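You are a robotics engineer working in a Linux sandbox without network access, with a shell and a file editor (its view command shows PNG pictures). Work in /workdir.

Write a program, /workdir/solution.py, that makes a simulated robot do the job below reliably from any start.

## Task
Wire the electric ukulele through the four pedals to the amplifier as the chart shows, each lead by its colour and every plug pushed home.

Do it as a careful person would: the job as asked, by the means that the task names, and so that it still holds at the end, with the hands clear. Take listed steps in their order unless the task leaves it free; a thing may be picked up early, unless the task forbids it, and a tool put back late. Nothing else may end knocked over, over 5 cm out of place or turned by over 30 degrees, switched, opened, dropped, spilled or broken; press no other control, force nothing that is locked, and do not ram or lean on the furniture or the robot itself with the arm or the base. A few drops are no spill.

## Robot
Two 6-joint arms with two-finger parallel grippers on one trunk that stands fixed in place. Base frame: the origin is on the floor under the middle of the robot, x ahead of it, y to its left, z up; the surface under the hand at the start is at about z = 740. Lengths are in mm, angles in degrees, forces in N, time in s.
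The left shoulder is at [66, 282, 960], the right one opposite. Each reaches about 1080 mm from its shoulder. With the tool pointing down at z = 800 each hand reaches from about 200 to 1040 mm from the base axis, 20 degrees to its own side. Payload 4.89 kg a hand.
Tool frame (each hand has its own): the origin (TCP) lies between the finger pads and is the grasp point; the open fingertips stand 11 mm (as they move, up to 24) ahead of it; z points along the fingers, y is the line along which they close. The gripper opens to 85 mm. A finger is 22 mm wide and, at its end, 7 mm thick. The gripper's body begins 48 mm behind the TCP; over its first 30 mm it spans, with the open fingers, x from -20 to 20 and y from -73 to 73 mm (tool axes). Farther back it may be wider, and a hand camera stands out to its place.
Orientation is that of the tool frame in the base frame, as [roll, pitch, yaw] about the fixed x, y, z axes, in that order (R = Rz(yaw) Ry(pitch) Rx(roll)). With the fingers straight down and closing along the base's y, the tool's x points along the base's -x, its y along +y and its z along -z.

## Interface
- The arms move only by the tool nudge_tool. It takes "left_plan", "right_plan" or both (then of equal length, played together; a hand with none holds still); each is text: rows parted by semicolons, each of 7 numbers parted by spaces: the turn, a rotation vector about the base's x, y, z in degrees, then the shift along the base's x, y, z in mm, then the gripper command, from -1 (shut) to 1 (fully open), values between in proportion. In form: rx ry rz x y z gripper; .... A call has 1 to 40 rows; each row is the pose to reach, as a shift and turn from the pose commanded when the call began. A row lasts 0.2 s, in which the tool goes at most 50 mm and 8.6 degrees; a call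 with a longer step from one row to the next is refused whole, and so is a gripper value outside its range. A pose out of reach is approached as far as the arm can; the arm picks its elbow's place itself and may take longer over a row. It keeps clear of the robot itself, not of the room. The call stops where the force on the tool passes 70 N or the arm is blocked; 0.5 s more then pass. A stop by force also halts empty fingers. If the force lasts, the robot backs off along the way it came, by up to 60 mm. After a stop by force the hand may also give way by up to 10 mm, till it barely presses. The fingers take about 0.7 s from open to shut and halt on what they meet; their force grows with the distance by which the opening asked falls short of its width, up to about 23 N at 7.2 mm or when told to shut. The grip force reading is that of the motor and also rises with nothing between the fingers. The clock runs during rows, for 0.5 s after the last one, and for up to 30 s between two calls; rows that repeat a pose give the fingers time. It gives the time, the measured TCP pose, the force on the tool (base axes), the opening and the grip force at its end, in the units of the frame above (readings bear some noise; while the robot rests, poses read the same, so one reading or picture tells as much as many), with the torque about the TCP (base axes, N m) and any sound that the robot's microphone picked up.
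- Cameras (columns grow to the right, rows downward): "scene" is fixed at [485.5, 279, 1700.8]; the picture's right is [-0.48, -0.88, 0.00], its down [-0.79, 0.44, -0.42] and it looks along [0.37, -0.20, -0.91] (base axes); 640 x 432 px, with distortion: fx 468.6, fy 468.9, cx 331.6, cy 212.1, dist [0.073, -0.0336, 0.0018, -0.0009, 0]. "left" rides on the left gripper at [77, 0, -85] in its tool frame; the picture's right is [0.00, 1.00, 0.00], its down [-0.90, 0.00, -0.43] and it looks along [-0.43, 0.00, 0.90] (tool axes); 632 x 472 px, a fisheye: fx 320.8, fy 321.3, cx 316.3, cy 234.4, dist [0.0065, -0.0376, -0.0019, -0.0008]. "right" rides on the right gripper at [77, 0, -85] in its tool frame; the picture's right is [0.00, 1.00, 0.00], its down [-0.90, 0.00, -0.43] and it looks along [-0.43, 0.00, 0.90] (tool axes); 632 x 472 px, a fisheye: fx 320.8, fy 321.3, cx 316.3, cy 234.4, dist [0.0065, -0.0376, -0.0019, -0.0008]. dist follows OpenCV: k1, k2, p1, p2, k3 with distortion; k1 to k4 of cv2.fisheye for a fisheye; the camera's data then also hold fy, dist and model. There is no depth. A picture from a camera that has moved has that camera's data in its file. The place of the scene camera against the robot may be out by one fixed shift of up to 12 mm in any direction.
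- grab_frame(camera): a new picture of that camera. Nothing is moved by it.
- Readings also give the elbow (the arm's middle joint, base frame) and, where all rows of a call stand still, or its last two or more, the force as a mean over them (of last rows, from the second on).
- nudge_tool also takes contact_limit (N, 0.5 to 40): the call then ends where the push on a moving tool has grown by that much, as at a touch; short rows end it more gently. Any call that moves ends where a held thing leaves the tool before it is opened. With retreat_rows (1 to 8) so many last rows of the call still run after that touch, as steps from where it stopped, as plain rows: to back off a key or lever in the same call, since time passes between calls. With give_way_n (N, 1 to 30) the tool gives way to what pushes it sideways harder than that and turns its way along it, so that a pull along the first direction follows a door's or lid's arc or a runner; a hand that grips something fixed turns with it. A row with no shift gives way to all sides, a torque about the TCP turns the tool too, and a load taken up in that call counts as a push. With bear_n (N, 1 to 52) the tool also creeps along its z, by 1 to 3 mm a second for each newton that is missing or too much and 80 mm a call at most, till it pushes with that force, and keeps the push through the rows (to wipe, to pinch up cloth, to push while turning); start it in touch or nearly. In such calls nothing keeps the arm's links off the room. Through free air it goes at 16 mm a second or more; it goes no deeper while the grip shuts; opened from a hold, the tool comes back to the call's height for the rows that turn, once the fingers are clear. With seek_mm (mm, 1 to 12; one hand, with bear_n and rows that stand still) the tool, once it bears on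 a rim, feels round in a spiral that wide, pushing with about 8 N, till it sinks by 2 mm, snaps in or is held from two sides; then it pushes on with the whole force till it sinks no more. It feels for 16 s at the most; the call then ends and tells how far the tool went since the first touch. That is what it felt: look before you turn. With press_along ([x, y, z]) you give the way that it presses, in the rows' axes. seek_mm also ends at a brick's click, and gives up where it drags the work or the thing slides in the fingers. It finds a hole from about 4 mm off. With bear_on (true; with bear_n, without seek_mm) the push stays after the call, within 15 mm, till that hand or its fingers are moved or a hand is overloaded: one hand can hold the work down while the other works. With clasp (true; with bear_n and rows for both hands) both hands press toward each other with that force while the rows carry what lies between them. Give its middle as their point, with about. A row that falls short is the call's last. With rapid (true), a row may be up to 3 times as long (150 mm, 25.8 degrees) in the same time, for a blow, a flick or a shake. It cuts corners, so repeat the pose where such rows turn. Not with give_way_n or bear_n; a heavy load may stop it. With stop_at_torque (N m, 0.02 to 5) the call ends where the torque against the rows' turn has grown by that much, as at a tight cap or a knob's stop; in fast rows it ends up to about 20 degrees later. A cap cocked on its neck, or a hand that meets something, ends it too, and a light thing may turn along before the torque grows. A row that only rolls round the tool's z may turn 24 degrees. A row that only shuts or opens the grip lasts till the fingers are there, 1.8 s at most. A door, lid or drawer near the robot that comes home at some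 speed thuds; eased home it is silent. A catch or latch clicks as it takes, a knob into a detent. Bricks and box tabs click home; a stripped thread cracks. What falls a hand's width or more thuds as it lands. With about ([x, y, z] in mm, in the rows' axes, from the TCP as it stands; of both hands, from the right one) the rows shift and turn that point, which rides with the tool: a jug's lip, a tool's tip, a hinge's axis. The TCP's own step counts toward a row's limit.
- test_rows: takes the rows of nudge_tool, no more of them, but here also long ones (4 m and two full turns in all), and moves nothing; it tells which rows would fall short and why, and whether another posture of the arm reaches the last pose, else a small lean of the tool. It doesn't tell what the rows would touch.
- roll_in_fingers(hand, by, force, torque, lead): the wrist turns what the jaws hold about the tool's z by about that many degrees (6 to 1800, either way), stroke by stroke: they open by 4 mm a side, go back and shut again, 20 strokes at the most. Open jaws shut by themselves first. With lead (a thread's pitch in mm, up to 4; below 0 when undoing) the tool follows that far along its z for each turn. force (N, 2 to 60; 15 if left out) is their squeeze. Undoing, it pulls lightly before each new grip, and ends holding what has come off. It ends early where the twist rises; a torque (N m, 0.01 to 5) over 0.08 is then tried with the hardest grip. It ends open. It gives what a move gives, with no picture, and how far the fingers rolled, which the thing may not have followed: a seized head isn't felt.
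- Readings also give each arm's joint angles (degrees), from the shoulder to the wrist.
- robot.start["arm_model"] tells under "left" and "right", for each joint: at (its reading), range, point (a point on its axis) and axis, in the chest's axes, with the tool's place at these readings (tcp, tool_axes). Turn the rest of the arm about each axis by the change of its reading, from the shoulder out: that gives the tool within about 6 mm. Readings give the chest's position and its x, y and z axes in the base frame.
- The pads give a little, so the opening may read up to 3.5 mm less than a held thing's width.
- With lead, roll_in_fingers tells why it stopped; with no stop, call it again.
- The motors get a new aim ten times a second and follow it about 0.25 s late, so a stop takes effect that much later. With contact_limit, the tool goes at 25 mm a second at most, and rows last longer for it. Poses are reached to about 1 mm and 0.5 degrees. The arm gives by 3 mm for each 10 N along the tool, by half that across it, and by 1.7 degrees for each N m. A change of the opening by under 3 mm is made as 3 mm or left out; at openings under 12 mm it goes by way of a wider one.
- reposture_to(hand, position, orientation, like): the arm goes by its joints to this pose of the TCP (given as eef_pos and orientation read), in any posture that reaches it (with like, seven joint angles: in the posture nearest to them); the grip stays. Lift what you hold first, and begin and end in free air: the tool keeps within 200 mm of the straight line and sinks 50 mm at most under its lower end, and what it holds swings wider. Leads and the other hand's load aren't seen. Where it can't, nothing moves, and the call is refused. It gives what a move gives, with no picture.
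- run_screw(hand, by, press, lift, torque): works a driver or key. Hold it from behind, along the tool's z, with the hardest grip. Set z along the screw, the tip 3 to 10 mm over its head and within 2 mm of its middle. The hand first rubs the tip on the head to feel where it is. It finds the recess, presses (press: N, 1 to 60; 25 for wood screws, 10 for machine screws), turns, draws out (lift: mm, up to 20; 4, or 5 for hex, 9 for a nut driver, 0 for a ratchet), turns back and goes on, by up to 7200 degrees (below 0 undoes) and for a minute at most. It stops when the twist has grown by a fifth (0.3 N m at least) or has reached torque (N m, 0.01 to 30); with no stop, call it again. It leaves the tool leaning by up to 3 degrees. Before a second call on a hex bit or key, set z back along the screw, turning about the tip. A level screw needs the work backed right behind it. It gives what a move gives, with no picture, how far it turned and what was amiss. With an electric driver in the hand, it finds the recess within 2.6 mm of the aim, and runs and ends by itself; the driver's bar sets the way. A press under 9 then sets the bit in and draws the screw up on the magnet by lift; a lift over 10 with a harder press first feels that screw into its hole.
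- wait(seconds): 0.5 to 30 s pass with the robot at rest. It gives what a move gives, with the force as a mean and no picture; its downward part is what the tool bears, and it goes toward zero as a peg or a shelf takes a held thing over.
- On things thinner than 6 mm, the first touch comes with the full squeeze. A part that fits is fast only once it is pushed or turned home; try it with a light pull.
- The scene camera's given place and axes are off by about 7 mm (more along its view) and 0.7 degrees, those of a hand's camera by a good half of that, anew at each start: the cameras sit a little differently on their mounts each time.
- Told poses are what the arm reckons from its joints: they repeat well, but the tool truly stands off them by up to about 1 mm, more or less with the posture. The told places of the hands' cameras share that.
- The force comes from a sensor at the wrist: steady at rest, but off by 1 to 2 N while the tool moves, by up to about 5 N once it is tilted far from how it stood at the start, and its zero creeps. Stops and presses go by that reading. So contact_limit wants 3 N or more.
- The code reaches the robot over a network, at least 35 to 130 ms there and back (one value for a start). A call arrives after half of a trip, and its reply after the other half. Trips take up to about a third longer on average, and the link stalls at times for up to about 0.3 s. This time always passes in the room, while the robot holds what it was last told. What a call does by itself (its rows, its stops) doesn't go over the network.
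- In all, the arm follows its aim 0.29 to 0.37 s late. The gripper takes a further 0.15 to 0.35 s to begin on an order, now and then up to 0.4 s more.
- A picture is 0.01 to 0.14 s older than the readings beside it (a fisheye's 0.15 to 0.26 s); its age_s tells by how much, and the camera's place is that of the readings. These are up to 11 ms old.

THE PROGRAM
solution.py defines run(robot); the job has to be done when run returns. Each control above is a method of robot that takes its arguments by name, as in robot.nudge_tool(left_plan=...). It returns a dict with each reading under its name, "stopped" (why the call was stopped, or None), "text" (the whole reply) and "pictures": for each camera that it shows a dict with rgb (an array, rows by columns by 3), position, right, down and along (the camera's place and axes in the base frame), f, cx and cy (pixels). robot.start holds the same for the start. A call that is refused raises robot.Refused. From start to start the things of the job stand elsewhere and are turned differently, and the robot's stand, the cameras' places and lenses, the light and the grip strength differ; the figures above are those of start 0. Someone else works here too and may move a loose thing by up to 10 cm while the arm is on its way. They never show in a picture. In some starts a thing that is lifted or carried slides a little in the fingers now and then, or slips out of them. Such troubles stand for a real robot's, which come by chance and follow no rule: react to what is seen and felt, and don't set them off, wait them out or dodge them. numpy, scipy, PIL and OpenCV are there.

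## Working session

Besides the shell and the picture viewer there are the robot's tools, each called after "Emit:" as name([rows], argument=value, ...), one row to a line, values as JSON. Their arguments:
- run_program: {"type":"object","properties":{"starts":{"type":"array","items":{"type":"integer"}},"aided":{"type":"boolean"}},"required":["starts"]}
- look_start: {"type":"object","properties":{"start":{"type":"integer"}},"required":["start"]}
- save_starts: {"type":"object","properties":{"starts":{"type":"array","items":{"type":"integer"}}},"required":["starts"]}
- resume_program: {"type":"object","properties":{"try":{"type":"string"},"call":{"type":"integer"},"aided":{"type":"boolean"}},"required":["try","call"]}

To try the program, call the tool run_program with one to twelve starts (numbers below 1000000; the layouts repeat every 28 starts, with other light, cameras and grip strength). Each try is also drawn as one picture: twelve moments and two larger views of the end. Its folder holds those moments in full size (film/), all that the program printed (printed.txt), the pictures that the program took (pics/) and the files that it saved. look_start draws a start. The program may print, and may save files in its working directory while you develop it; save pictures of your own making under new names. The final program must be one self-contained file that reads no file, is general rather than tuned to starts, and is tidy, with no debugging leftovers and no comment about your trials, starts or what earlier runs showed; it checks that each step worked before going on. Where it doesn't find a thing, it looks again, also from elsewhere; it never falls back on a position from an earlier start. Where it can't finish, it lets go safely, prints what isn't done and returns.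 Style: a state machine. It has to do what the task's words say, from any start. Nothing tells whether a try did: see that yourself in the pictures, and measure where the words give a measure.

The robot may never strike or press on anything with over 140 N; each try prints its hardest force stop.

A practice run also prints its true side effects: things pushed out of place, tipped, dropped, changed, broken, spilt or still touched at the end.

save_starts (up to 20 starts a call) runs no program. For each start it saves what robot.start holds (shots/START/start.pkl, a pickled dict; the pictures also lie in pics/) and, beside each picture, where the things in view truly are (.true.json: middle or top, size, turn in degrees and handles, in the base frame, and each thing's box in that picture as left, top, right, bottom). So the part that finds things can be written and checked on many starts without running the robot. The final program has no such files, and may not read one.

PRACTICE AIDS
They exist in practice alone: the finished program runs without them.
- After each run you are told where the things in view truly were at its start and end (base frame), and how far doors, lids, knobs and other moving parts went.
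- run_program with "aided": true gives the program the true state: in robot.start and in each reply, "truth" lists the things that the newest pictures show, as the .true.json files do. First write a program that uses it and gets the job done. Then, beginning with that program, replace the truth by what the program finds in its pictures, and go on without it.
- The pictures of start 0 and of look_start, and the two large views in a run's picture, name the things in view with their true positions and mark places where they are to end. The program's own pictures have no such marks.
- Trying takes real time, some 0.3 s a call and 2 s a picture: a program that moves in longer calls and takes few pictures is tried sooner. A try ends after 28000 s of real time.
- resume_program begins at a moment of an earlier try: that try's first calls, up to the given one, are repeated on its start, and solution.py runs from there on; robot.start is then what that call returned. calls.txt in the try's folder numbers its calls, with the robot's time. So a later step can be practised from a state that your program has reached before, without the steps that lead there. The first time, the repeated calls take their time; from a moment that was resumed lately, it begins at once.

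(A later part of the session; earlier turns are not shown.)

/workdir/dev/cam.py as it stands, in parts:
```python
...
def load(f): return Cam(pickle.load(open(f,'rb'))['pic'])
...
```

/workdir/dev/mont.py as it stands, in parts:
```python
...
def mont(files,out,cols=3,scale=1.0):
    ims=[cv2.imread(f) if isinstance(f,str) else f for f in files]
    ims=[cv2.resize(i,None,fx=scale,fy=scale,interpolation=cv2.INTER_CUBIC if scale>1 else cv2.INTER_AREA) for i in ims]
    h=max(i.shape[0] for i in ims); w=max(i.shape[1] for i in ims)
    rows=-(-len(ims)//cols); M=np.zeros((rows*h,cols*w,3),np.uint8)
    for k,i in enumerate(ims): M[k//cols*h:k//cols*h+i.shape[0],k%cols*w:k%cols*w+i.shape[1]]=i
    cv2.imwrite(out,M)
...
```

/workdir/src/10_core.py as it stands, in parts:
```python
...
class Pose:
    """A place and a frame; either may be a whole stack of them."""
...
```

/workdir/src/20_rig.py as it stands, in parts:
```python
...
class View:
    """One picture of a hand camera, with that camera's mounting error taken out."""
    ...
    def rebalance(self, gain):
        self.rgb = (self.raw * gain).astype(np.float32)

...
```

```bash
cd /workdir && cat src/10_core.py src/20_rig.py
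```

```text
"""Wire an electric ukulele through four pedals to an amplifier as a chart shows.

The plugs lie flat near the limit of reach and go into sockets that face up.  So one hand picks a
plug up by its pin and passes it to the other, which takes the barrel from behind and pushes it home.
Lengths are in mm, angles in degrees, all in the base frame.
"""
import itertools
from dataclasses import dataclass

import cv2
import numpy as np
from scipy.optimize import least_squares
from scipy.spatial.transform import Rotation

X, Y, Z = np.eye(3)
HANDS = ("left", "right")
SIDE = {"left": 1, "right": -1}
OTHER = {"left": "right", "right": "left"}
DOWN = np.diag([-1.0, 1.0, -1.0])

TABLE_Z = 740.0
FULL_OPENING = 85.0
FINGERTIP, FINGER_HALF_WIDTH = 23.5, 11.0


class Setback(Exception):
    """A step did not work out; the state machine decides what to try next."""


# ---------------------------------------------------------------------------------------- geometry

def unit(v):
    v = np.asarray(v, float)
    return v / (np.linalg.norm(v, axis=-1, keepdims=True) + 1e-12)


def norm(v):
    return np.linalg.norm(v, axis=-1)


def dot(a, b):
    return np.sum(a * b, axis=-1)


def sin(angle):
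    return np.sin(np.radians(angle))


def cos(angle):
    return np.cos(np.radians(angle))


def angle_of(y, x):
    return np.degrees(np.arctan2(y, x))


def heading(angle):
    return np.array([cos(angle), sin(angle), 0.0])


def turn(axis, angle):
    return Rotation.from_rotvec(unit(axis) * angle, degrees=True).as_matrix()


def turn_between(a, b):
    """Size of the turn from frame a to frame b."""
    return np.degrees(np.arccos(np.clip((np.sum(a * b, axis=(-1, -2)) - 1) / 2, -1, 1)))


def normal_part(v, axis):
    return unit(v - axis * dot(v, axis)[..., None])


@dataclass
class Pose:
    """A place and a frame; either may be a whole stack of them."""
    p: np.ndarray
    R: np.ndarray

    def __getitem__(self, i):
        return Pose(self.p[i], self.R[i])

    def shifted(self, by):
        return Pose(self.p + by, self.R)

    def backed(self, distance):
        return self.shifted(-distance * self.R[..., 2])

    def out(self, local):
        return self.p + self.R @ local

    def into(self, point):
        return (point - self.p) @ self.R

    @staticmethod
    def stack(poses):
        return Pose(np.array([a.p for a in poses]), np.array([a.R for a in poses]))


def straight(a, b, step=8.0, turn_step=4.0):
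    """Poses along the straight way from a to b, without a."""
    spin = Rotation.from_matrix(b.R @ a.R.T).as_rotvec()
    count = int(np.ceil(max(norm(b.p - a.p) / step, np.degrees(norm(spin)) / turn_step, 1)))
    s = np.arange(1, count + 1)[:, None] / count
    return Pose(a.p + s * (b.p - a.p), Rotation.from_rotvec(s * spin).as_matrix() @ a.R)


@dataclass
class Box:
    pose: Pose
    half: np.ndarray

    @staticmethod
    def standing(middle, yaw, size, foot):
        return Box(Pose(np.array([middle[0], middle[1], foot + size[2] / 2]), turn(Z, yaw)), np.array(size) / 2)

    def distance(self, points):
        d = np.abs(self.pose.into(points)) - self.half
        return norm(np.maximum(d, 0)) + np.minimum(d.max(axis=-1), 0)


# -------------------------------------------------------------------------------------------- arms

def gripper_balls(opening):
    """Balls (x, y, z, radius) that cover the gripper, in the tool frame; the finger pads come first."""
    half = opening / 2
    tip = FINGERTIP - 12.5 * (opening / FULL_OPENING) ** 3
    pads = [(x, s * (half + 3.5), tip - z, 3.6) for s in (-1, 1) for x in (-7.5, 0, 7.5) for z in (3.6, 11, 19, 27)]
    rest = [(0, 0, -68, 24), (0, 0, -105, 42), (0, 0, -140, 42), (0, 0, -185, 45),
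            (83, 0, -98, 22), (55, 0, -110, 12), (-42, 0, -88, 22)]
    for s in (-1, 1):
        rest += [(0, s * (half + 7), tip - 36, 12), (0, s * (half + 10), tip - 52, 17),
                 (0, s * (0.5 * half + 34), -48, 19), (0, s * (48 + 0.2 * half), -66, 19), (0, s * 25, -72, 24)]
    return np.array(pads + rest, float)


PAD_BALLS = 24


class Arm:
    """Closed-form kinematics of one arm with its elbow up; the left arm mirrors the right one."""

    def __init__(self, start, hand):
        model = start["arm_model"][hand]
        self.used = [i for i, axis in enumerate(model["axis"]) if np.any(axis)]
        point, axis = (np.array(model[k], float)[self.used] for k in ("point", "axis"))
        self.limits = np.array(model["range"], float)[self.used]
        self.base = np.array(start["chest position"]) + point[0]
        self.mirror = np.array([1.0, -SIDE[hand], 1.0])
        self.upper = norm(np.cross(point[2] - point[1], axis[1]))
        self.fore = norm(np.cross(point[3] - point[2], axis[1]))
        self.offset = abs((point[5] - point[0]) @ axis[1])
        self.wrist = abs((point[5] - point[4]) @ axis[4])
        self.length = abs((model["tcp"] - point[4]) @ axis[5])

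    @staticmethod
    def _plane(q0):
        zero = np.zeros_like(q0)
        return np.stack([cos(q0), sin(q0), zero], -1), np.stack([-sin(q0), cos(q0), zero], -1)

    def joints(self, pose):
        """Joint angles for a pose, and the angle left to the nearest limit or singular posture."""
        x, z = pose.R[..., 0] * self.mirror, pose.R[..., 2] * self.mirror
        centre = (pose.p - self.base) * self.mirror - self.length * z
        radius = np.maximum(norm(centre[..., :2]), self.offset)
        q0 = angle_of(centre[..., 1], centre[..., 0]) - np.degrees(np.arcsin(self.offset / radius))
        ahead, across = self._plane(q0)
        link = unit(np.cross(across, z))
        end = centre + self.wrist * link
        u, v = dot(end, ahead), end[..., 2]
        bend = (u * u + v * v - self.upper ** 2 - self.fore ** 2) / (2 * self.upper * self.fore)
        q2 = np.degrees(np.arccos(np.clip(bend, -1, 1)))
        q1 = angle_of(u, v) - angle_of(self.fore * sin(q2), self.upper + self.fore * cos(q2))
        q3 = (q1 + q2 + angle_of(-link[..., 2], -dot(link, ahead)) + 77) % 360 - 77
        q4 = np.degrees(np.arccos(np.clip(dot(z, across), -1, 1)))
        q5 = angle_of(dot(np.cross(link, x), z), dot(link, x))
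        q = np.stack([q0, q1, q2, q3, q4, q5], -1)
        spare = np.minimum(q - self.limits[:, 0], self.limits[:, 1] - q).min(axis=-1)
        return q, np.minimum.reduce([spare - 2, q2 - 14, q4 - 18, 162 - q4])

    def _chain(self, q):
        q0, q1, q2, q3, q4, q5 = (q[..., i] for i in range(6))
        ahead, across = self._plane(q0)

        def lean(angle):
            return ahead * sin(angle)[..., None] + Z * cos(angle)[..., None]

        elbow = self.upper * lean(q1)
        end = elbow + self.fore * lean(q1 + q2)
        link = -lean(90 - (q3 - q1 - q2))
        z = across * cos(q4)[..., None] + np.cross(link, across) * sin(q4)[..., None]
        x = link * cos(q5)[..., None] + np.cross(z, link) * sin(q5)[..., None]
        return elbow, end, across, link, x, z

    def pose(self, q):
        _, end, across, link, x, z = self._chain(q)
        p = end + self.offset * across - self.wrist * link + self.length * z
        x, z = x * self.mirror, z * self.mirror
        return Pose(self.base + p * self.mirror, np.stack([x, np.cross(z, x), z], -1))

    def balls(self, pose, opening):
        """Centres and radii of balls that cover gripper, wrist and forearm."""
        elbow, end, across, link, _, z = self._chain(self.joints(pose)[0])
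        corner = end + self.offset * across
        centre = corner - self.wrist * link
        links = [centre - 15 * z, (centre + corner) / 2, corner + 15 * link, (corner + end) / 2, end - 10 * across]
        links += [end + s * (elbow - end) for s in (0.2, 0.4, 0.6, 0.8, 1.0)]
        gripper = gripper_balls(opening)
        held = pose.p[..., None, :] + gripper[:, :3] @ np.swapaxes(pose.R, -1, -2)
        centres = np.concatenate([held, self.base + np.stack(links, -2) * self.mirror], -2)
        return centres, np.r_[gripper[:, 3], np.full(len(links), 52.0)]


# ----------------------------------------------------------------------------------------- cameras

class View:
    """One picture of a hand camera, with that camera's mounting error taken out."""

    def __init__(self, picture, hand, tool, opening, mount, gain):
        self.hand, self.tool, self.opening = hand, tool, opening
        left, _, right = np.linalg.svd(np.array([picture["right"], picture["down"], picture["along"]], float).T)
        self.told = Pose(np.array(picture["position"], float), left @ right)
        self.focal = np.array([picture["f"], picture.get("fy", picture["f"])])
        self.centre = np.array([picture["cx"], picture["cy"]])
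        self.dist = np.array(picture["dist"], float)
        self.raw = np.asarray(picture["rgb"])
        self.remount(mount)
        self.rebalance(gain)

    def remount(self, mount):
        self.eye = Pose(self.told.out(mount[:3]), self.told.R @ Rotation.from_rotvec(mount[3:], degrees=True).as_matrix())

    def rebalance(self, gain):
        self.rgb = (self.raw * gain).astype(np.float32)

    def project(self, points):
        local = self.eye.into(points)
        radius = norm(local[..., :2]) + 1e-9
        angle = np.minimum(np.arctan2(radius, local[..., 2]), 1.4)
        bent = angle * (1 + sum(k * angle ** (2 * i + 2) for i, k in enumerate(self.dist)))
        return self.centre + self.focal * local[..., :2] * (bent / radius)[..., None]

    def ray(self, pixels):
        flat = (np.asarray(pixels, float) - self.centre) / self.focal
        bent = angle = norm(flat)
        for _ in range(12):
            angle = np.minimum(bent / (1 + sum(k * angle ** (2 * i + 2) for i, k in enumerate(self.dist))), 1.4)
        local = np.concatenate([unit(flat) * np.sin(angle)[..., None], np.cos(angle)[..., None]], -1)
        return local @ self.eye.R.T

    def at_height(self, pixels, z):
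        ray = self.ray(pixels)
        return self.eye.p + ray * ((z - self.eye.p[2]) / np.minimum(ray[..., 2], -1e-3))[..., None]

    def sample(self, image, points):
        """Values of an image of this view's size at a two-dimensional array of points."""
        pixels = self.project(points).astype(np.float32)
        return cv2.remap(image, pixels[..., 0], pixels[..., 1], cv2.INTER_LINEAR)


# ------------------------------------------------------------------------------------------ motion

def grip_command(opening):
    return 2 * opening / FULL_OPENING - 1


class Rig:
    """The two arms: their readings, their commanded poses and the calls that move them."""

    def __init__(self, robot):
        self.robot = robot
        self.reading = robot.start
        self.arms = {hand: Arm(robot.start, hand) for hand in HANDS}
        self.aim = {hand: self.measured(hand) for hand in HANDS}
        self.asked = {hand: min(self.opening(hand), FULL_OPENING) for hand in HANDS}
        self.mount = {hand: np.zeros(6) for hand in HANDS}
        self.gain = {hand: np.ones(3) for hand in HANDS}

    def measured(self, hand):
        frame = Rotation.from_euler("xyz", self.reading[hand + "_orientation"], degrees=True).as_matrix()
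        return Pose(np.array(self.reading[hand + "_eef_pos"], float), frame)

    def opening(self, hand):
        return self.reading[hand + "_opening"]

    def force(self, hand):
        return np.array(self.reading[hand + "_contact_force"], float)

    def look(self, hand):
        picture = self.robot.grab_frame(camera=hand)["pictures"][hand]
        return View(picture, hand, self.measured(hand), self.opening(hand), self.mount[hand], self.gain[hand])

    def call(self, hand, poses, **options):
        """Plays poses as the rows of one call; tells why it was stopped, or None."""
        start = self.aim[hand]
        turns = Rotation.from_matrix(poses.R @ start.R.T).as_rotvec(degrees=True)
        grips = np.full((len(turns), 1), grip_command(self.asked[hand]))
        plan = "; ".join(" ".join(f"{v:.3f}" for v in row) for row in np.hstack([turns, poses.p - start.p, grips]))
        self.reading = self.robot.nudge_tool(**{hand + "_plan": plan}, **options)
        stopped = self.reading["stopped"]
        self.aim[hand] = self.measured(hand) if stopped or "bear_n" in options else poses[-1]
        return stopped

    def stay(self, hand, rows, **options):
        return self.call(hand, Pose.stack([self.aim[hand]] * rows), **options)

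    def grip(self, hand, opening):
        self.asked[hand] = opening
        self.stay(hand, 3)
        return self.opening(hand)

    def follow(self, hand, path, pace=40.0, guard=None):
        """Follows a finely sampled path at pace mm a row; with guard it ends at a push of that many N."""
        way = Pose(np.vstack([self.aim[hand].p, path.p]), np.concatenate([self.aim[hand].R[None], path.R]))
        steps = np.maximum(norm(np.diff(way.p, axis=0)) / pace, turn_between(way.R[1:], way.R[:-1]) / 7.5)
        rows, load = [], 0.0
        for i, step in enumerate(steps):
            if load + step > 1 and i:
                rows.append(i)
                load = 0.0
            load += step
        rows += [len(steps)] * 3
        options = {"contact_limit": guard} if guard else {}
        while rows:
            turned = turn_between(way.R[rows], self.aim[hand].R) > 150
            count = min(40, np.argmax(turned) if turned.any() else len(rows))
            stopped = self.call(hand, way[rows[:count]], **options)
            if stopped:
                return stopped
            rows = rows[count:]
        return None

    def line(self, hand, goal, pace=40.0, guard=None):
        return self.follow(hand, straight(self.aim[hand], goal, step=min(pace, 8.0)), pace, guard)

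    def swing(self, hand, a, b):
        """Poses from a to b, without a, with every joint turning evenly."""
        arm = self.arms[hand]
        start, end = arm.joints(a)[0], arm.joints(b)[0]
        count = int(np.ceil(max(np.abs(end - start).dot([14, 14, 9, 5, 4, 2]) / 9, 1)))
        return arm.pose(start + np.arange(1, count + 1)[:, None] / count * (end - start))
```

```bash
cd /workdir && cat /tmp/exp.py; cat dev/cam.py dev/mont.py dev/base.py
```

```text
import pickle
def aimed(target,dist,tilt,az,roll):
    z=-Z*cos(tilt)-heading(az)*sin(tilt)
    R=turn(z,roll)@turn(np.cross(-Z,z) if tilt else Y,tilt)@turn(Z,az-180)@DOWN
    look=R@unit([-0.25,0,0.97])
    return Pose(np.array(target)-look*dist-R@np.array([77,0,-85.]),R)
def run(robot):
    rig=Rig(robot); V=[]
    def go(h,P):
        q,m=rig.arms[h].joints(P)
        if m<0: print('unreach',h,P.p,q.round()); return
        s=rig.follow(h,rig.swing(h,rig.aim[h],P))
        v=rig.look(h); V.append({k:x for k,x in vars(v).items() if k!='rgb'})
        V[-1].update({k:(V[-1][k].p,V[-1][k].R) for k in('tool','told','eye')})
        if s: print(s)
    for h in HANDS: go(h,Pose(np.array([740,SIDE[h]*380,1020.]),DOWN))
    y0=np.mean([t['centre'][1] for t in robot.start['truth'] if t['name']=='white plug']); y0=round(y0/100-0.1)*100+8
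    for h in HANDS:
        s=SIDE[h]
        go(h,Pose(np.array([760,s*130,1020.]),DOWN))
        go(h,Pose(np.array([720,s*100,1020.]),turn(Y,-55)@DOWN))
        for dy,dist,tilt,az,roll in ((0,230,0,180,0),(60,230,0,180+70,0),(60,230,0,180-70,0),(60,230,35,180,0),(60,230,35,180-s*55,0),(120,230,25,180+s*35,0),(280,240,0,180,0),(330,240,25,180,0)):
            go(h,aimed([714,y0+s*dy,792],dist,tilt,az,roll))
        rig.follow(h,rig.swing(h,rig.aim[h],Pose(np.array([620,s*420,1050.]),DOWN)))
    pickle.dump(dict(views=V,truth=robot.start['truth']),open('views.pkl','wb'))
import numpy as np, cv2, pickle
class Cam:
    def __init__(s,p):
        s.rgb=p['rgb']; s.c=np.array(p['position'],float)
        M=np.array([p['right'],p['down'],p['along']],float); u,_,v=np.linalg.svd(M); s.M=u@v
        s.K=np.array([[p['f'],0,p['cx']],[0,p.get('fy',p['f']),p['cy']],[0,0,1.]]); s.d=np.array(p.get('dist',[0]*5),float); s.fish=p.get('model')=='fisheye'
    def proj(s,P):
        P=np.asarray(P,float); q=(P-s.c)@s.M.T; x,y,z=q[...,0],q[...,1],q[...,2]
        if s.fish:
            r=np.hypot(x,y)+1e-9; t=np.arctan2(r,z); k=s.d; td=t*(1+k[0]*t**2+k[1]*t**4+k[2]*t**6+k[3]*t**8); a,b=x*td/r,y*td/r
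        else:
            x,y=x/z,y/z; r=x*x+y*y; k1,k2,p1,p2,k3=s.d; g=1+k1*r+k2*r*r+k3*r**3
            a=x*g+2*p1*x*y+p2*(r+2*x*x); b=y*g+p1*(r+2*y*y)+2*p2*x*y
        return np.stack([a*s.K[0,0]+s.K[0,2],b*s.K[1,1]+s.K[1,2]],-1)
    def ray(s,uv):
        uv=np.asarray(uv,float).reshape(-1,1,2)
        n=(cv2.fisheye.undistortPoints(uv,s.K,s.d) if s.fish else cv2.undistortPoints(uv,s.K,s.d)).reshape(-1,2)
        d=np.c_[n,np.ones(len(n))]@s.M; return (d/np.linalg.norm(d,axis=1)[:,None]).squeeze()
    def plane(s,uv,z):
        d=s.ray(uv); return s.c+d*((z-s.c[2])/d[...,2])[...,None]
    def top(s,x0,x1,y0,y1,z,k):
        xs=np.arange(x1,x0,-1/k); ys=np.arange(y1,y0,-1/k)
        P=np.stack(np.broadcast_arrays(xs[:,None],ys[None,:],z),-1); uv=s.proj(P).astype(np.float32)
        return cv2.remap(s.rgb,uv[...,0],uv[...,1],cv2.INTER_CUBIC)
def load(f): return Cam(pickle.load(open(f,'rb'))['pic'])
def tri(obs):
    A=np.zeros((3,3));b=np.zeros(3)
    for c,uv in obs:
        d=c.ray(uv); Q=np.eye(3)-np.outer(d,d); A+=Q;b+=Q@c.c
    p=np.linalg.solve(A,b); return p,[np.round(c.proj(p)-uv,1) for c,uv in obs]
import sys,cv2,numpy as np
def mont(files,out,cols=3,scale=1.0):
    ims=[cv2.imread(f) if isinstance(f,str) else f for f in files]
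    ims=[cv2.resize(i,None,fx=scale,fy=scale,interpolation=cv2.INTER_CUBIC if scale>1 else cv2.INTER_AREA) for i in ims]
    h=max(i.shape[0] for i in ims); w=max(i.shape[1] for i in ims)
    rows=-(-len(ims)//cols); M=np.zeros((rows*h,cols*w,3),np.uint8)
    for k,i in enumerate(ims): M[k//cols*h:k//cols*h+i.shape[0],k%cols*w:k%cols*w+i.shape[1]]=i
    cv2.imwrite(out,M)
if __name__=='__main__':
    mont(sys.argv[4:],sys.argv[1],int(sys.argv[2]),float(sys.argv[3]))
import numpy as np, cv2, pickle, math
from scipy.spatial.transform import Rotation as Rot
def rot(axis, deg):
    return Rot.from_rotvec(np.asarray(axis,float)/np.linalg.norm(axis)*np.radians(deg)).as_matrix()
X,Y,Z=np.eye(3)
DOWN=np.diag([-1.,1,-1])
class B:
    v=False
    def __init__(s,robot):
        s.r=robot; s.last=robot.start; s.grip={h:min(1,robot.start[h+'_opening']/42.5-1) for h in('left','right')}; s.log=[]; s.cmd={}
        for h in s.grip:
            if robot.start[h+'_grasp_force']>5 and s.grip[h]<0: s.grip[h]=-1
    def pose(s,h):
        return np.array(s.last[h+'_eef_pos']),Rot.from_euler('xyz',s.last[h+'_orientation'],degrees=True).as_matrix()
    def rows(s,h,way,step=45,ang=8):
        p0,R0=s.cmd.get(h) or s.pose(h); p,R=p0,R0; out=[]
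        for pt,Rt in way:
            pt=np.array(pt,float)
            rv=Rot.from_matrix(Rt@R.T).as_rotvec()
            n=max(1,math.ceil(max(np.linalg.norm(pt-p)/step,np.degrees(np.linalg.norm(rv))/ang)))
            for i in range(1,n+1):
                out.append(np.r_[np.degrees(Rot.from_matrix(Rot.from_rotvec(rv*i/n).as_matrix()@R@R0.T).as_rotvec()),p+(pt-p)*i/n-p0])
            p,R=pt,Rt
        return out
    def go(s,h,*way,grip=None,step=45,ang=8,hold=1,**kw):
        if grip is not None: s.grip[h]=grip
        rows=s.rows(h,way,step,ang) if way else [np.zeros(6)]
        rows+=[rows[-1]]*hold
        plan=';'.join(' '.join(f'{v:.3f}' for v in np.r_[r,s.grip[h]]) for r in rows)
        s.last=s.r.nudge_tool(**{h+'_plan':plan},**kw)
        L=s.last
        if way: s.cmd[h]=(np.array(way[-1][0],float),way[-1][1])
        if L['stopped'] or 'bear_n' in kw: s.cmd[h]=None
        if s.v or L['stopped'] or 'heard' in L: print(L.get('heard',''),f"t={L['time']} {h} pos {L[h+'_eef_pos']} ori {L[h+'_orientation']} F {L[h+'_contact_force']} open {L[h+'_opening']} gf {L[h+'_grasp_force']} stop {L['stopped']}", list(L.get('pictures',{})))
        return L
    def pic(s,c,name):
        r=s.r.grab_frame(camera=c); p=r['pictures'][c]
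        pickle.dump(dict(pic=p,last={k:v for k,v in s.last.items() if k!='pictures'},truth=r.get('truth')),open(name+'.pkl','wb'))
        cv2.imwrite(name+'.png',p['rgb'][:,:,::-1])
        return r
def g(w): return w/42.5-1
def frame(t,n,al):
    "tool frame for a plug with tip direction t; n = side the tool stands on (unit, normal to t)"
    a=np.radians(al); z=-n*np.cos(a)+t*np.sin(a); x=t*np.cos(a)+n*np.sin(a)
    return np.c_[x,np.cross(z,x),z]
def dirn(d): return np.array([np.cos(np.radians(d)),np.sin(np.radians(d)),0])
def tcp(c,t,n,al,clear=1.0):
    a=np.radians(al)
    along=min(0,13.5-23.5*np.sin(a)-11*np.cos(a))
    return np.array(c,float)+t*along+n*(23.5*np.cos(a)+11*np.sin(a)-7+clear)
def pl(c,t,n,al,clear=1.0): return tcp(c,t,n,al,clear),frame(t,n,al)
def plugs(r,col): return [(t['centre'],t.get('yaw'),t.get('tilt')) for t in r['truth'] if t['name']==col+' plug']

def pinpick(b,h,cen,yaw,al=0):
    t=dirn(yaw-90); pin=np.array([cen[0],cen[1],747.])+21*t
    def q(dz):
        R=frame(t,Z,al); a=np.radians(al); return pin+Z*(dz+23.5*np.cos(a)+11*np.sin(a)-6)-t*17*np.sin(a),R
    b.go(h,q(200),q(25),grip=g(25)); b.go(h,q(0),step=10); b.go(h,grip=-1,hold=3); b.go(h,q(100),step=25)
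    print('pick',b.last[h+'_opening'])
def hand(b,A,c2,az=135,dip=45,AL=60):
    Bh='right' if A=='left' else 'left'; sg=1 if A=='left' else -1; c2=np.array(c2,float)
    d=np.radians(dip); t2=dirn(sg*az)*np.cos(d)-Z*np.sin(d); nA=dirn(sg*az)*np.sin(d)+Z*np.cos(d)
    b.go(A,pl(c2+32*t2,t2,nA,0),step=25)
    n=rot(t2,-90*sg)@nA; RB=frame(t2,n,AL); pB=c2-14.26*RB[:,2]
    b.go(Bh,(pB-130*RB[:,2],RB),(pB-50*RB[:,2],RB),grip=g(40)); b.go(Bh,(pB,RB),step=15)
    b.go(Bh,grip=-1,hold=3); b.go(A,grip=g(30),hold=3)
    p,R=b.pose(A); b.go(A,(p-60*R[:,2],R),([700,sg*450,1050],DOWN))
    print('hand',b.last[Bh+'_opening'])
def insert(b,h,s,az,name,AL=60):
    s=np.array(s,float); RB=frame(-Z,dirn(az),AL); P=lambda d:(s+Z*(45-d)-14.26*RB[:,2],RB)
    b.go(h,P(-70),P(-8),step=20); r=b.pic(h,name+'a'); print([(t['centre'],t['tilt']) for t in r['truth'] if 'plug' in t['name'] and t['centre'][2]>815])
    L=b.go(h,hold=3,bear_n=22,seek_mm=4,press_along=[0,0,-1]); print(L['text'].split('time:')[0], {k:v for k,v in L.items() if not any(w in k for w in('left','right','chest','text','truth','pictures'))},L[h+'_eef_pos'],L[h+'_contact_force'])
    b.go(h,grip=g(35),hold=3)
    p,R=b.pose(h); b.go(h,(p-60*R[:,2],R),(p-60*R[:,2]+[-80,0,80],R)); b.pic(h,name+'b')
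    sg=1 if h=='left' else -1
    b.go(h,([560,sg*300,1050],DOWN)); return b.pic('scene',name+'c')
```

```bash
cd /workdir && cat > dev/views.py <<'EOF'
import pickle,glob,numpy as np,cv2
src=''.join(open(f).read()+'\n\n' for f in sorted(glob.glob('/workdir/src/*.py')))
exec(compile(src,'sol','exec'),globals())
def mkview(d):
    v=View.__new__(View); v.__dict__.update(d)
    for k in('tool','told','eye'): setattr(v,k,Pose(*d[k]))
    v.rebalance(np.ones(3)); return v
def loadviews(f):
    D=pickle.load(open(f,'rb')); return [mkview(d) for d in D['views']],D['truth']
def bgr(a): return np.ascontiguousarray(np.clip(a,0,255).astype(np.uint8)[:,:,::-1])
from mont import mont
EOF
cd dev && python3 -c "
from views import *
V,T=loadviews('../runs/009_start28/views.pkl')
mont([bgr(v.raw) for v in V[:12]],'/tmp/a.png',3,1.0)
for t in T: print(t)
"
```

```text
{'name': 'red lead', 'centre': [943.0, -7.0, 744.0], 'corners': [[1003.0, -43.0, 742.0], [1011.0, -2.0, 742.0], [867.0, 33.0, 747.0], [857.0, -13.0, 748.0]], 'top_z': 748.0}
{'name': 'red plug', 'centre': [836.0, 40.0, 747.0], 'size': [14.0, 14.0, 68.0], 'yaw': -103.0, 'tilt': 90, 'foot_top_z': [740.0, 755.0]}
{'name': 'red plug', 'centre': [825.0, -8.0, 747.0], 'size': [14.0, 14.0, 68.0], 'yaw': -99.0, 'tilt': 89, 'foot_top_z': [739.0, 755.0]}
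{'name': 'yellow lead', 'centre': [1018.0, 212.0, 744.0], 'corners': [[939.0, 163.0, 747.0], [1079.0, 218.0, 742.0], [1070.0, 256.0, 742.0], [940.0, 213.0, 747.0]], 'top_z': 747.0}
{'name': 'yellow plug', 'centre': [908.0, 214.0, 747.0], 'size': [14.0, 14.0, 68.0], 'yaw': -91.0, 'tilt': 90, 'foot_top_z': [740.0, 755.0]}
{'name': 'yellow plug', 'centre': [907.0, 164.0, 747.0], 'size': [14.0, 14.0, 68.0], 'yaw': -91.0, 'tilt': 90, 'foot_top_z': [740.0, 755.0]}
{'name': 'green lead', 'centre': [937.0, -42.0, 744.0], 'corners': [[867.0, -95.0, 747.0], [1006.0, -34.0, 746.0], [991.0, -1.0, 743.0], [851.0, -47.0, 747.0]], 'top_z': 747.0}
{'name': 'green plug', 'centre': [821.0, -58.0, 747.0], 'size': [14.0, 14.0, 68.0], 'yaw': -69.0, 'tilt': 90, 'foot_top_z': [739.0, 755.0]}
{'name': 'green plug', 'centre': [837.0, -105.0, 747.0], 'size': [14.0, 14.0, 68.0], 'yaw': -71.0, 'tilt': 90, 'foot_top_z': [739.0, 755.0]}
{'name': 'blue lead', 'centre': [920.0, 232.0, 743.0], 'corners': [[852.0, 202.0, 747.0], [988.0, 210.0, 742.0], [986.0, 243.0, 742.0], [827.0, 245.0, 747.0]], 'top_z': 747.0}
{'name': 'blue plug', 'centre': [800.0, 229.0, 747.0], 'size': [14.0, 14.0, 68.0], 'yaw': -60.0, 'tilt': 90, 'foot_top_z': [740.0, 755.0]}
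{'name': 'blue plug', 'centre': [825.0, 186.0, 747.0], 'size': [14.0, 14.0, 68.0], 'yaw': -60.0, 'tilt': 90, 'foot_top_z': [740.0, 754.0]}
{'name': 'white lead', 'centre': [922.0, 97.0, 743.0], 'corners': [[988.0, 72.0, 742.0], [989.0, 109.0, 742.0], [843.0, 132.0, 747.0], [836.0, 83.0, 747.0]], 'top_z': 747.0}
{'name': 'white plug', 'centre': [811.0, 136.0, 747.0], 'size': [14.0, 14.0, 68.0], 'yaw': -97.0, 'tilt': 90, 'foot_top_z': [740.0, 754.0]}
{'name': 'white plug', 'centre': [805.0, 86.0, 747.0], 'size': [14.0, 14.0, 68.0], 'yaw': -97.0, 'tilt': 90, 'foot_top_z': [740.0, 755.0]}
{'name': 'practice amplifier', 'centre': [729.0, -255.0, 795.0], 'size': [130.0, 110.0, 111.0], 'yaw': -81.0, 'tilt': 0, 'foot_top_z': [740.0, 851.0]}
```

View /tmp/a.png

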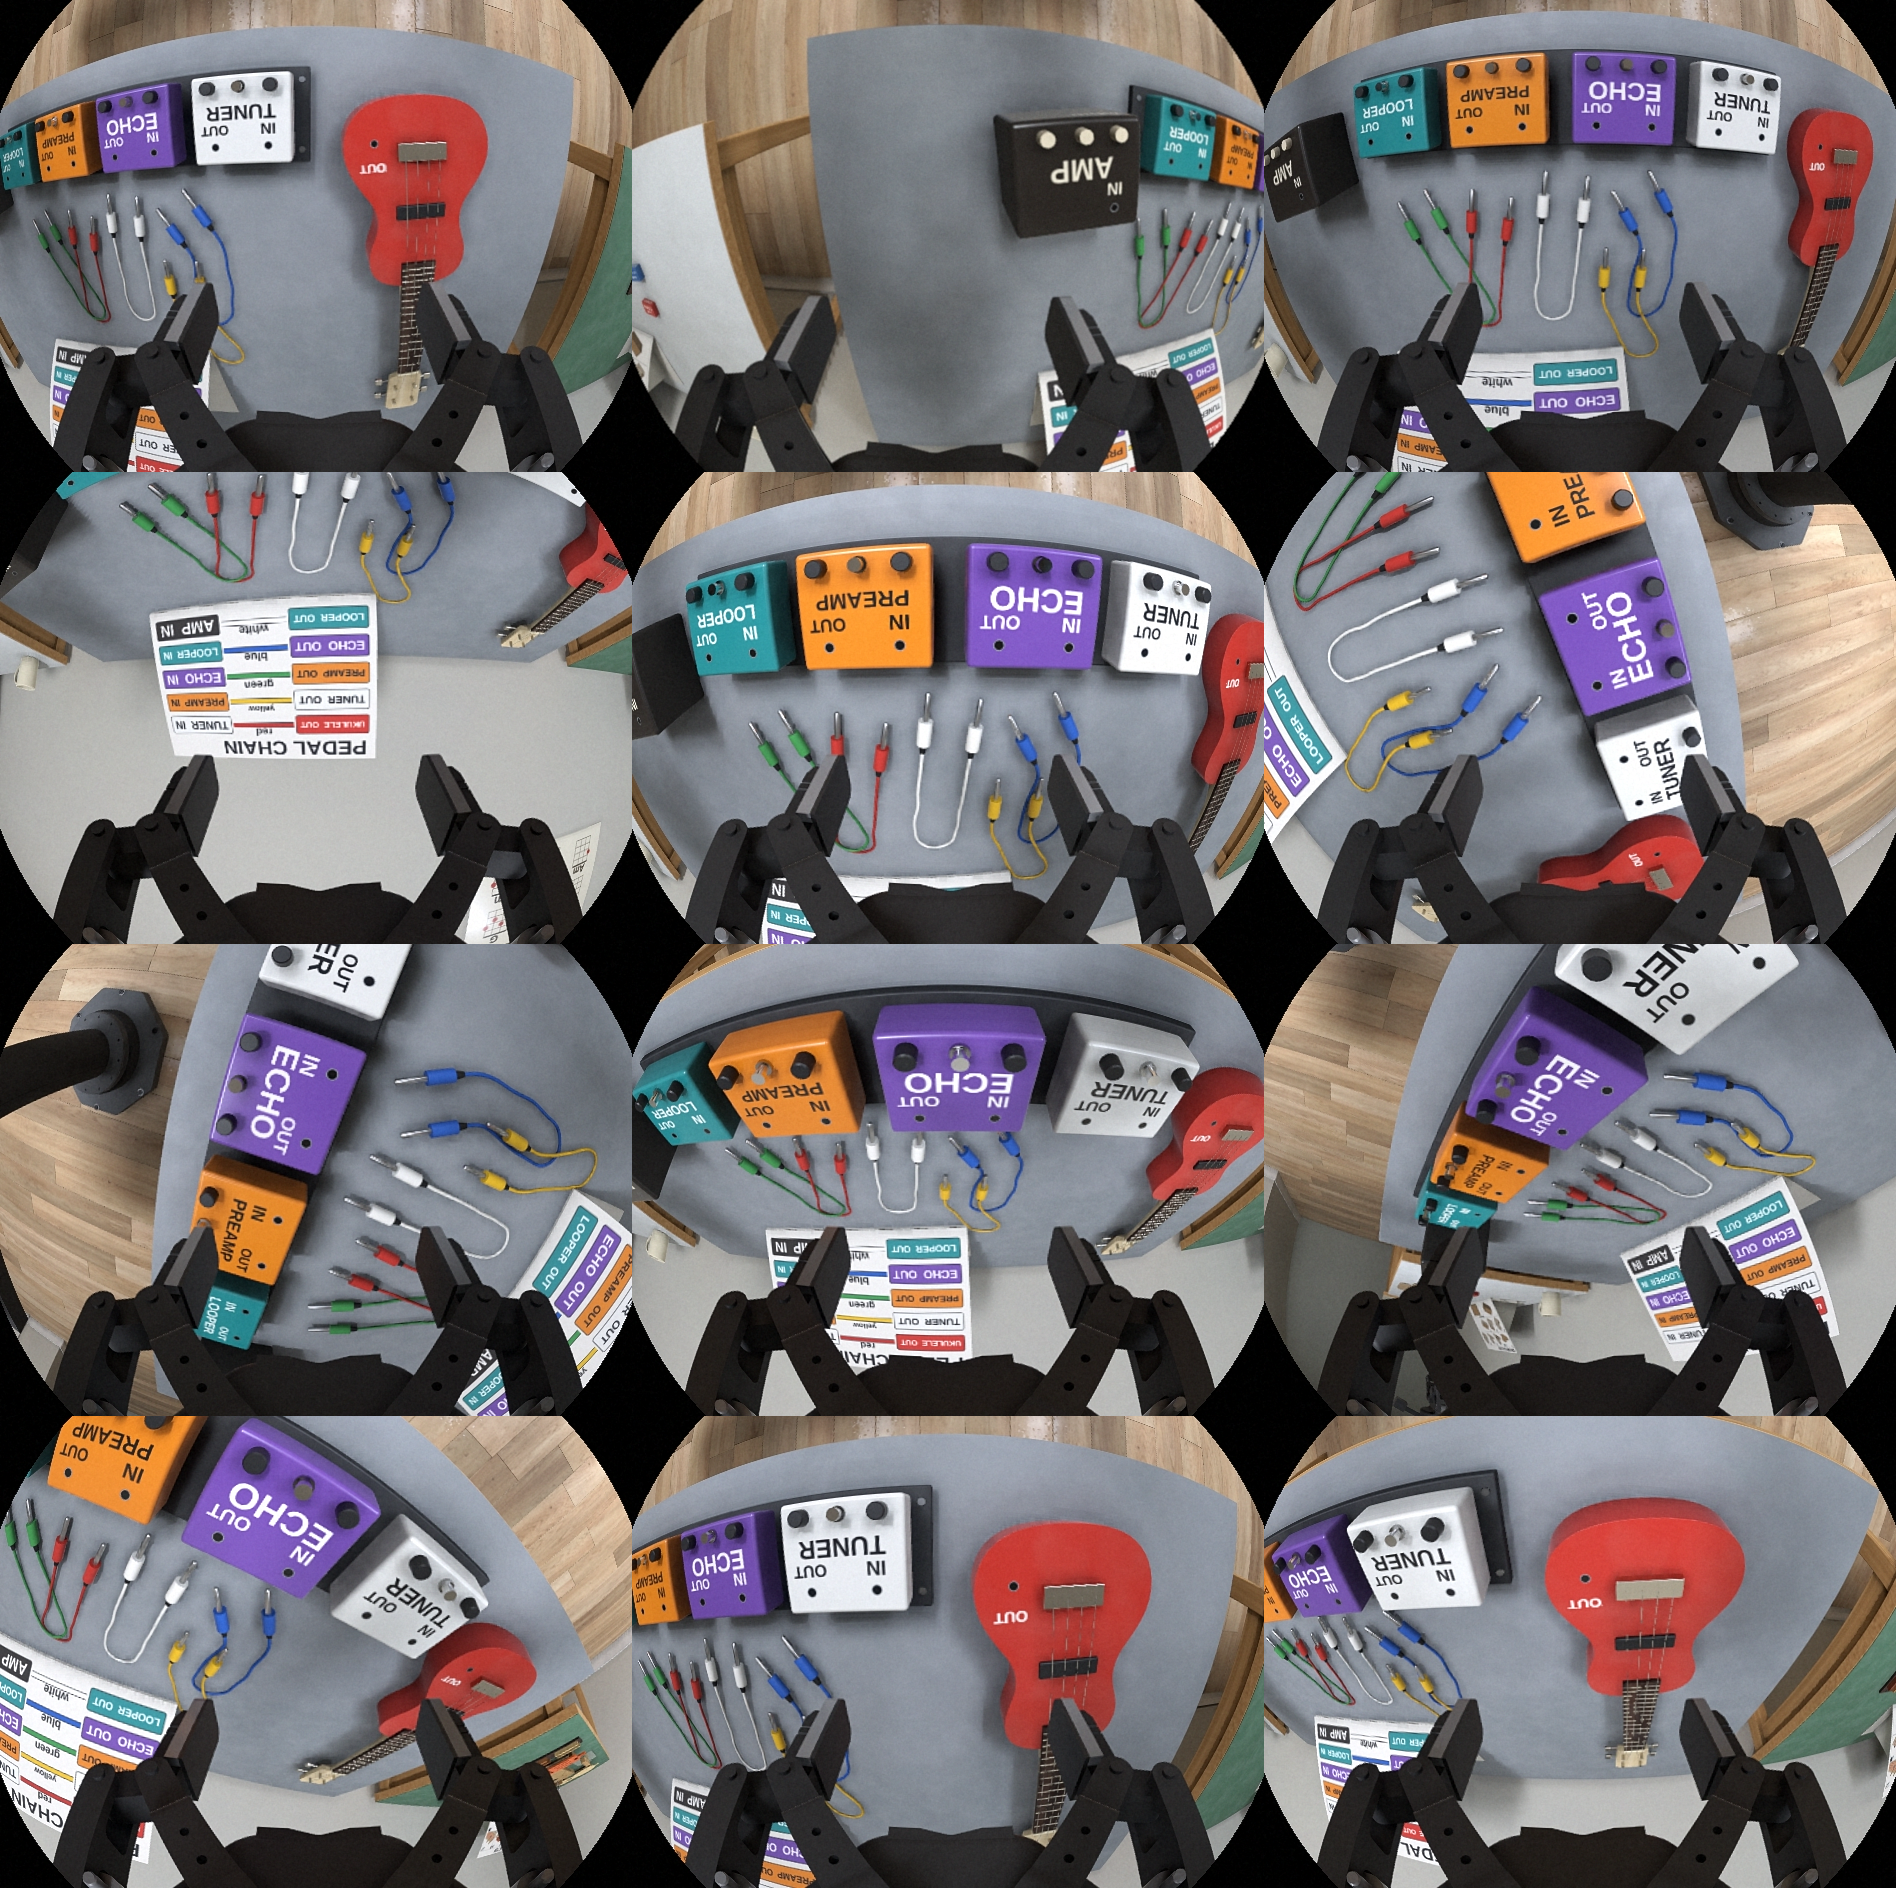

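```bash
cd /workdir/dev && python3 -c "
from views import *
ims=[]
for s in (28,34,39,43):
    V,T=loadviews(f'../runs/009_start{s}/views.pkl')
    ims+=[bgr(V[i].raw) for i in (12,13,20)]
mont(ims,'/tmp/a.png',3,1.0)
"
python3 mont.py /tmp/b.png 7 0.42 $(for i in $(seq 0 27); do ls ../shots/$i/pics/*left.png; done)
```

```text
(no output)
```

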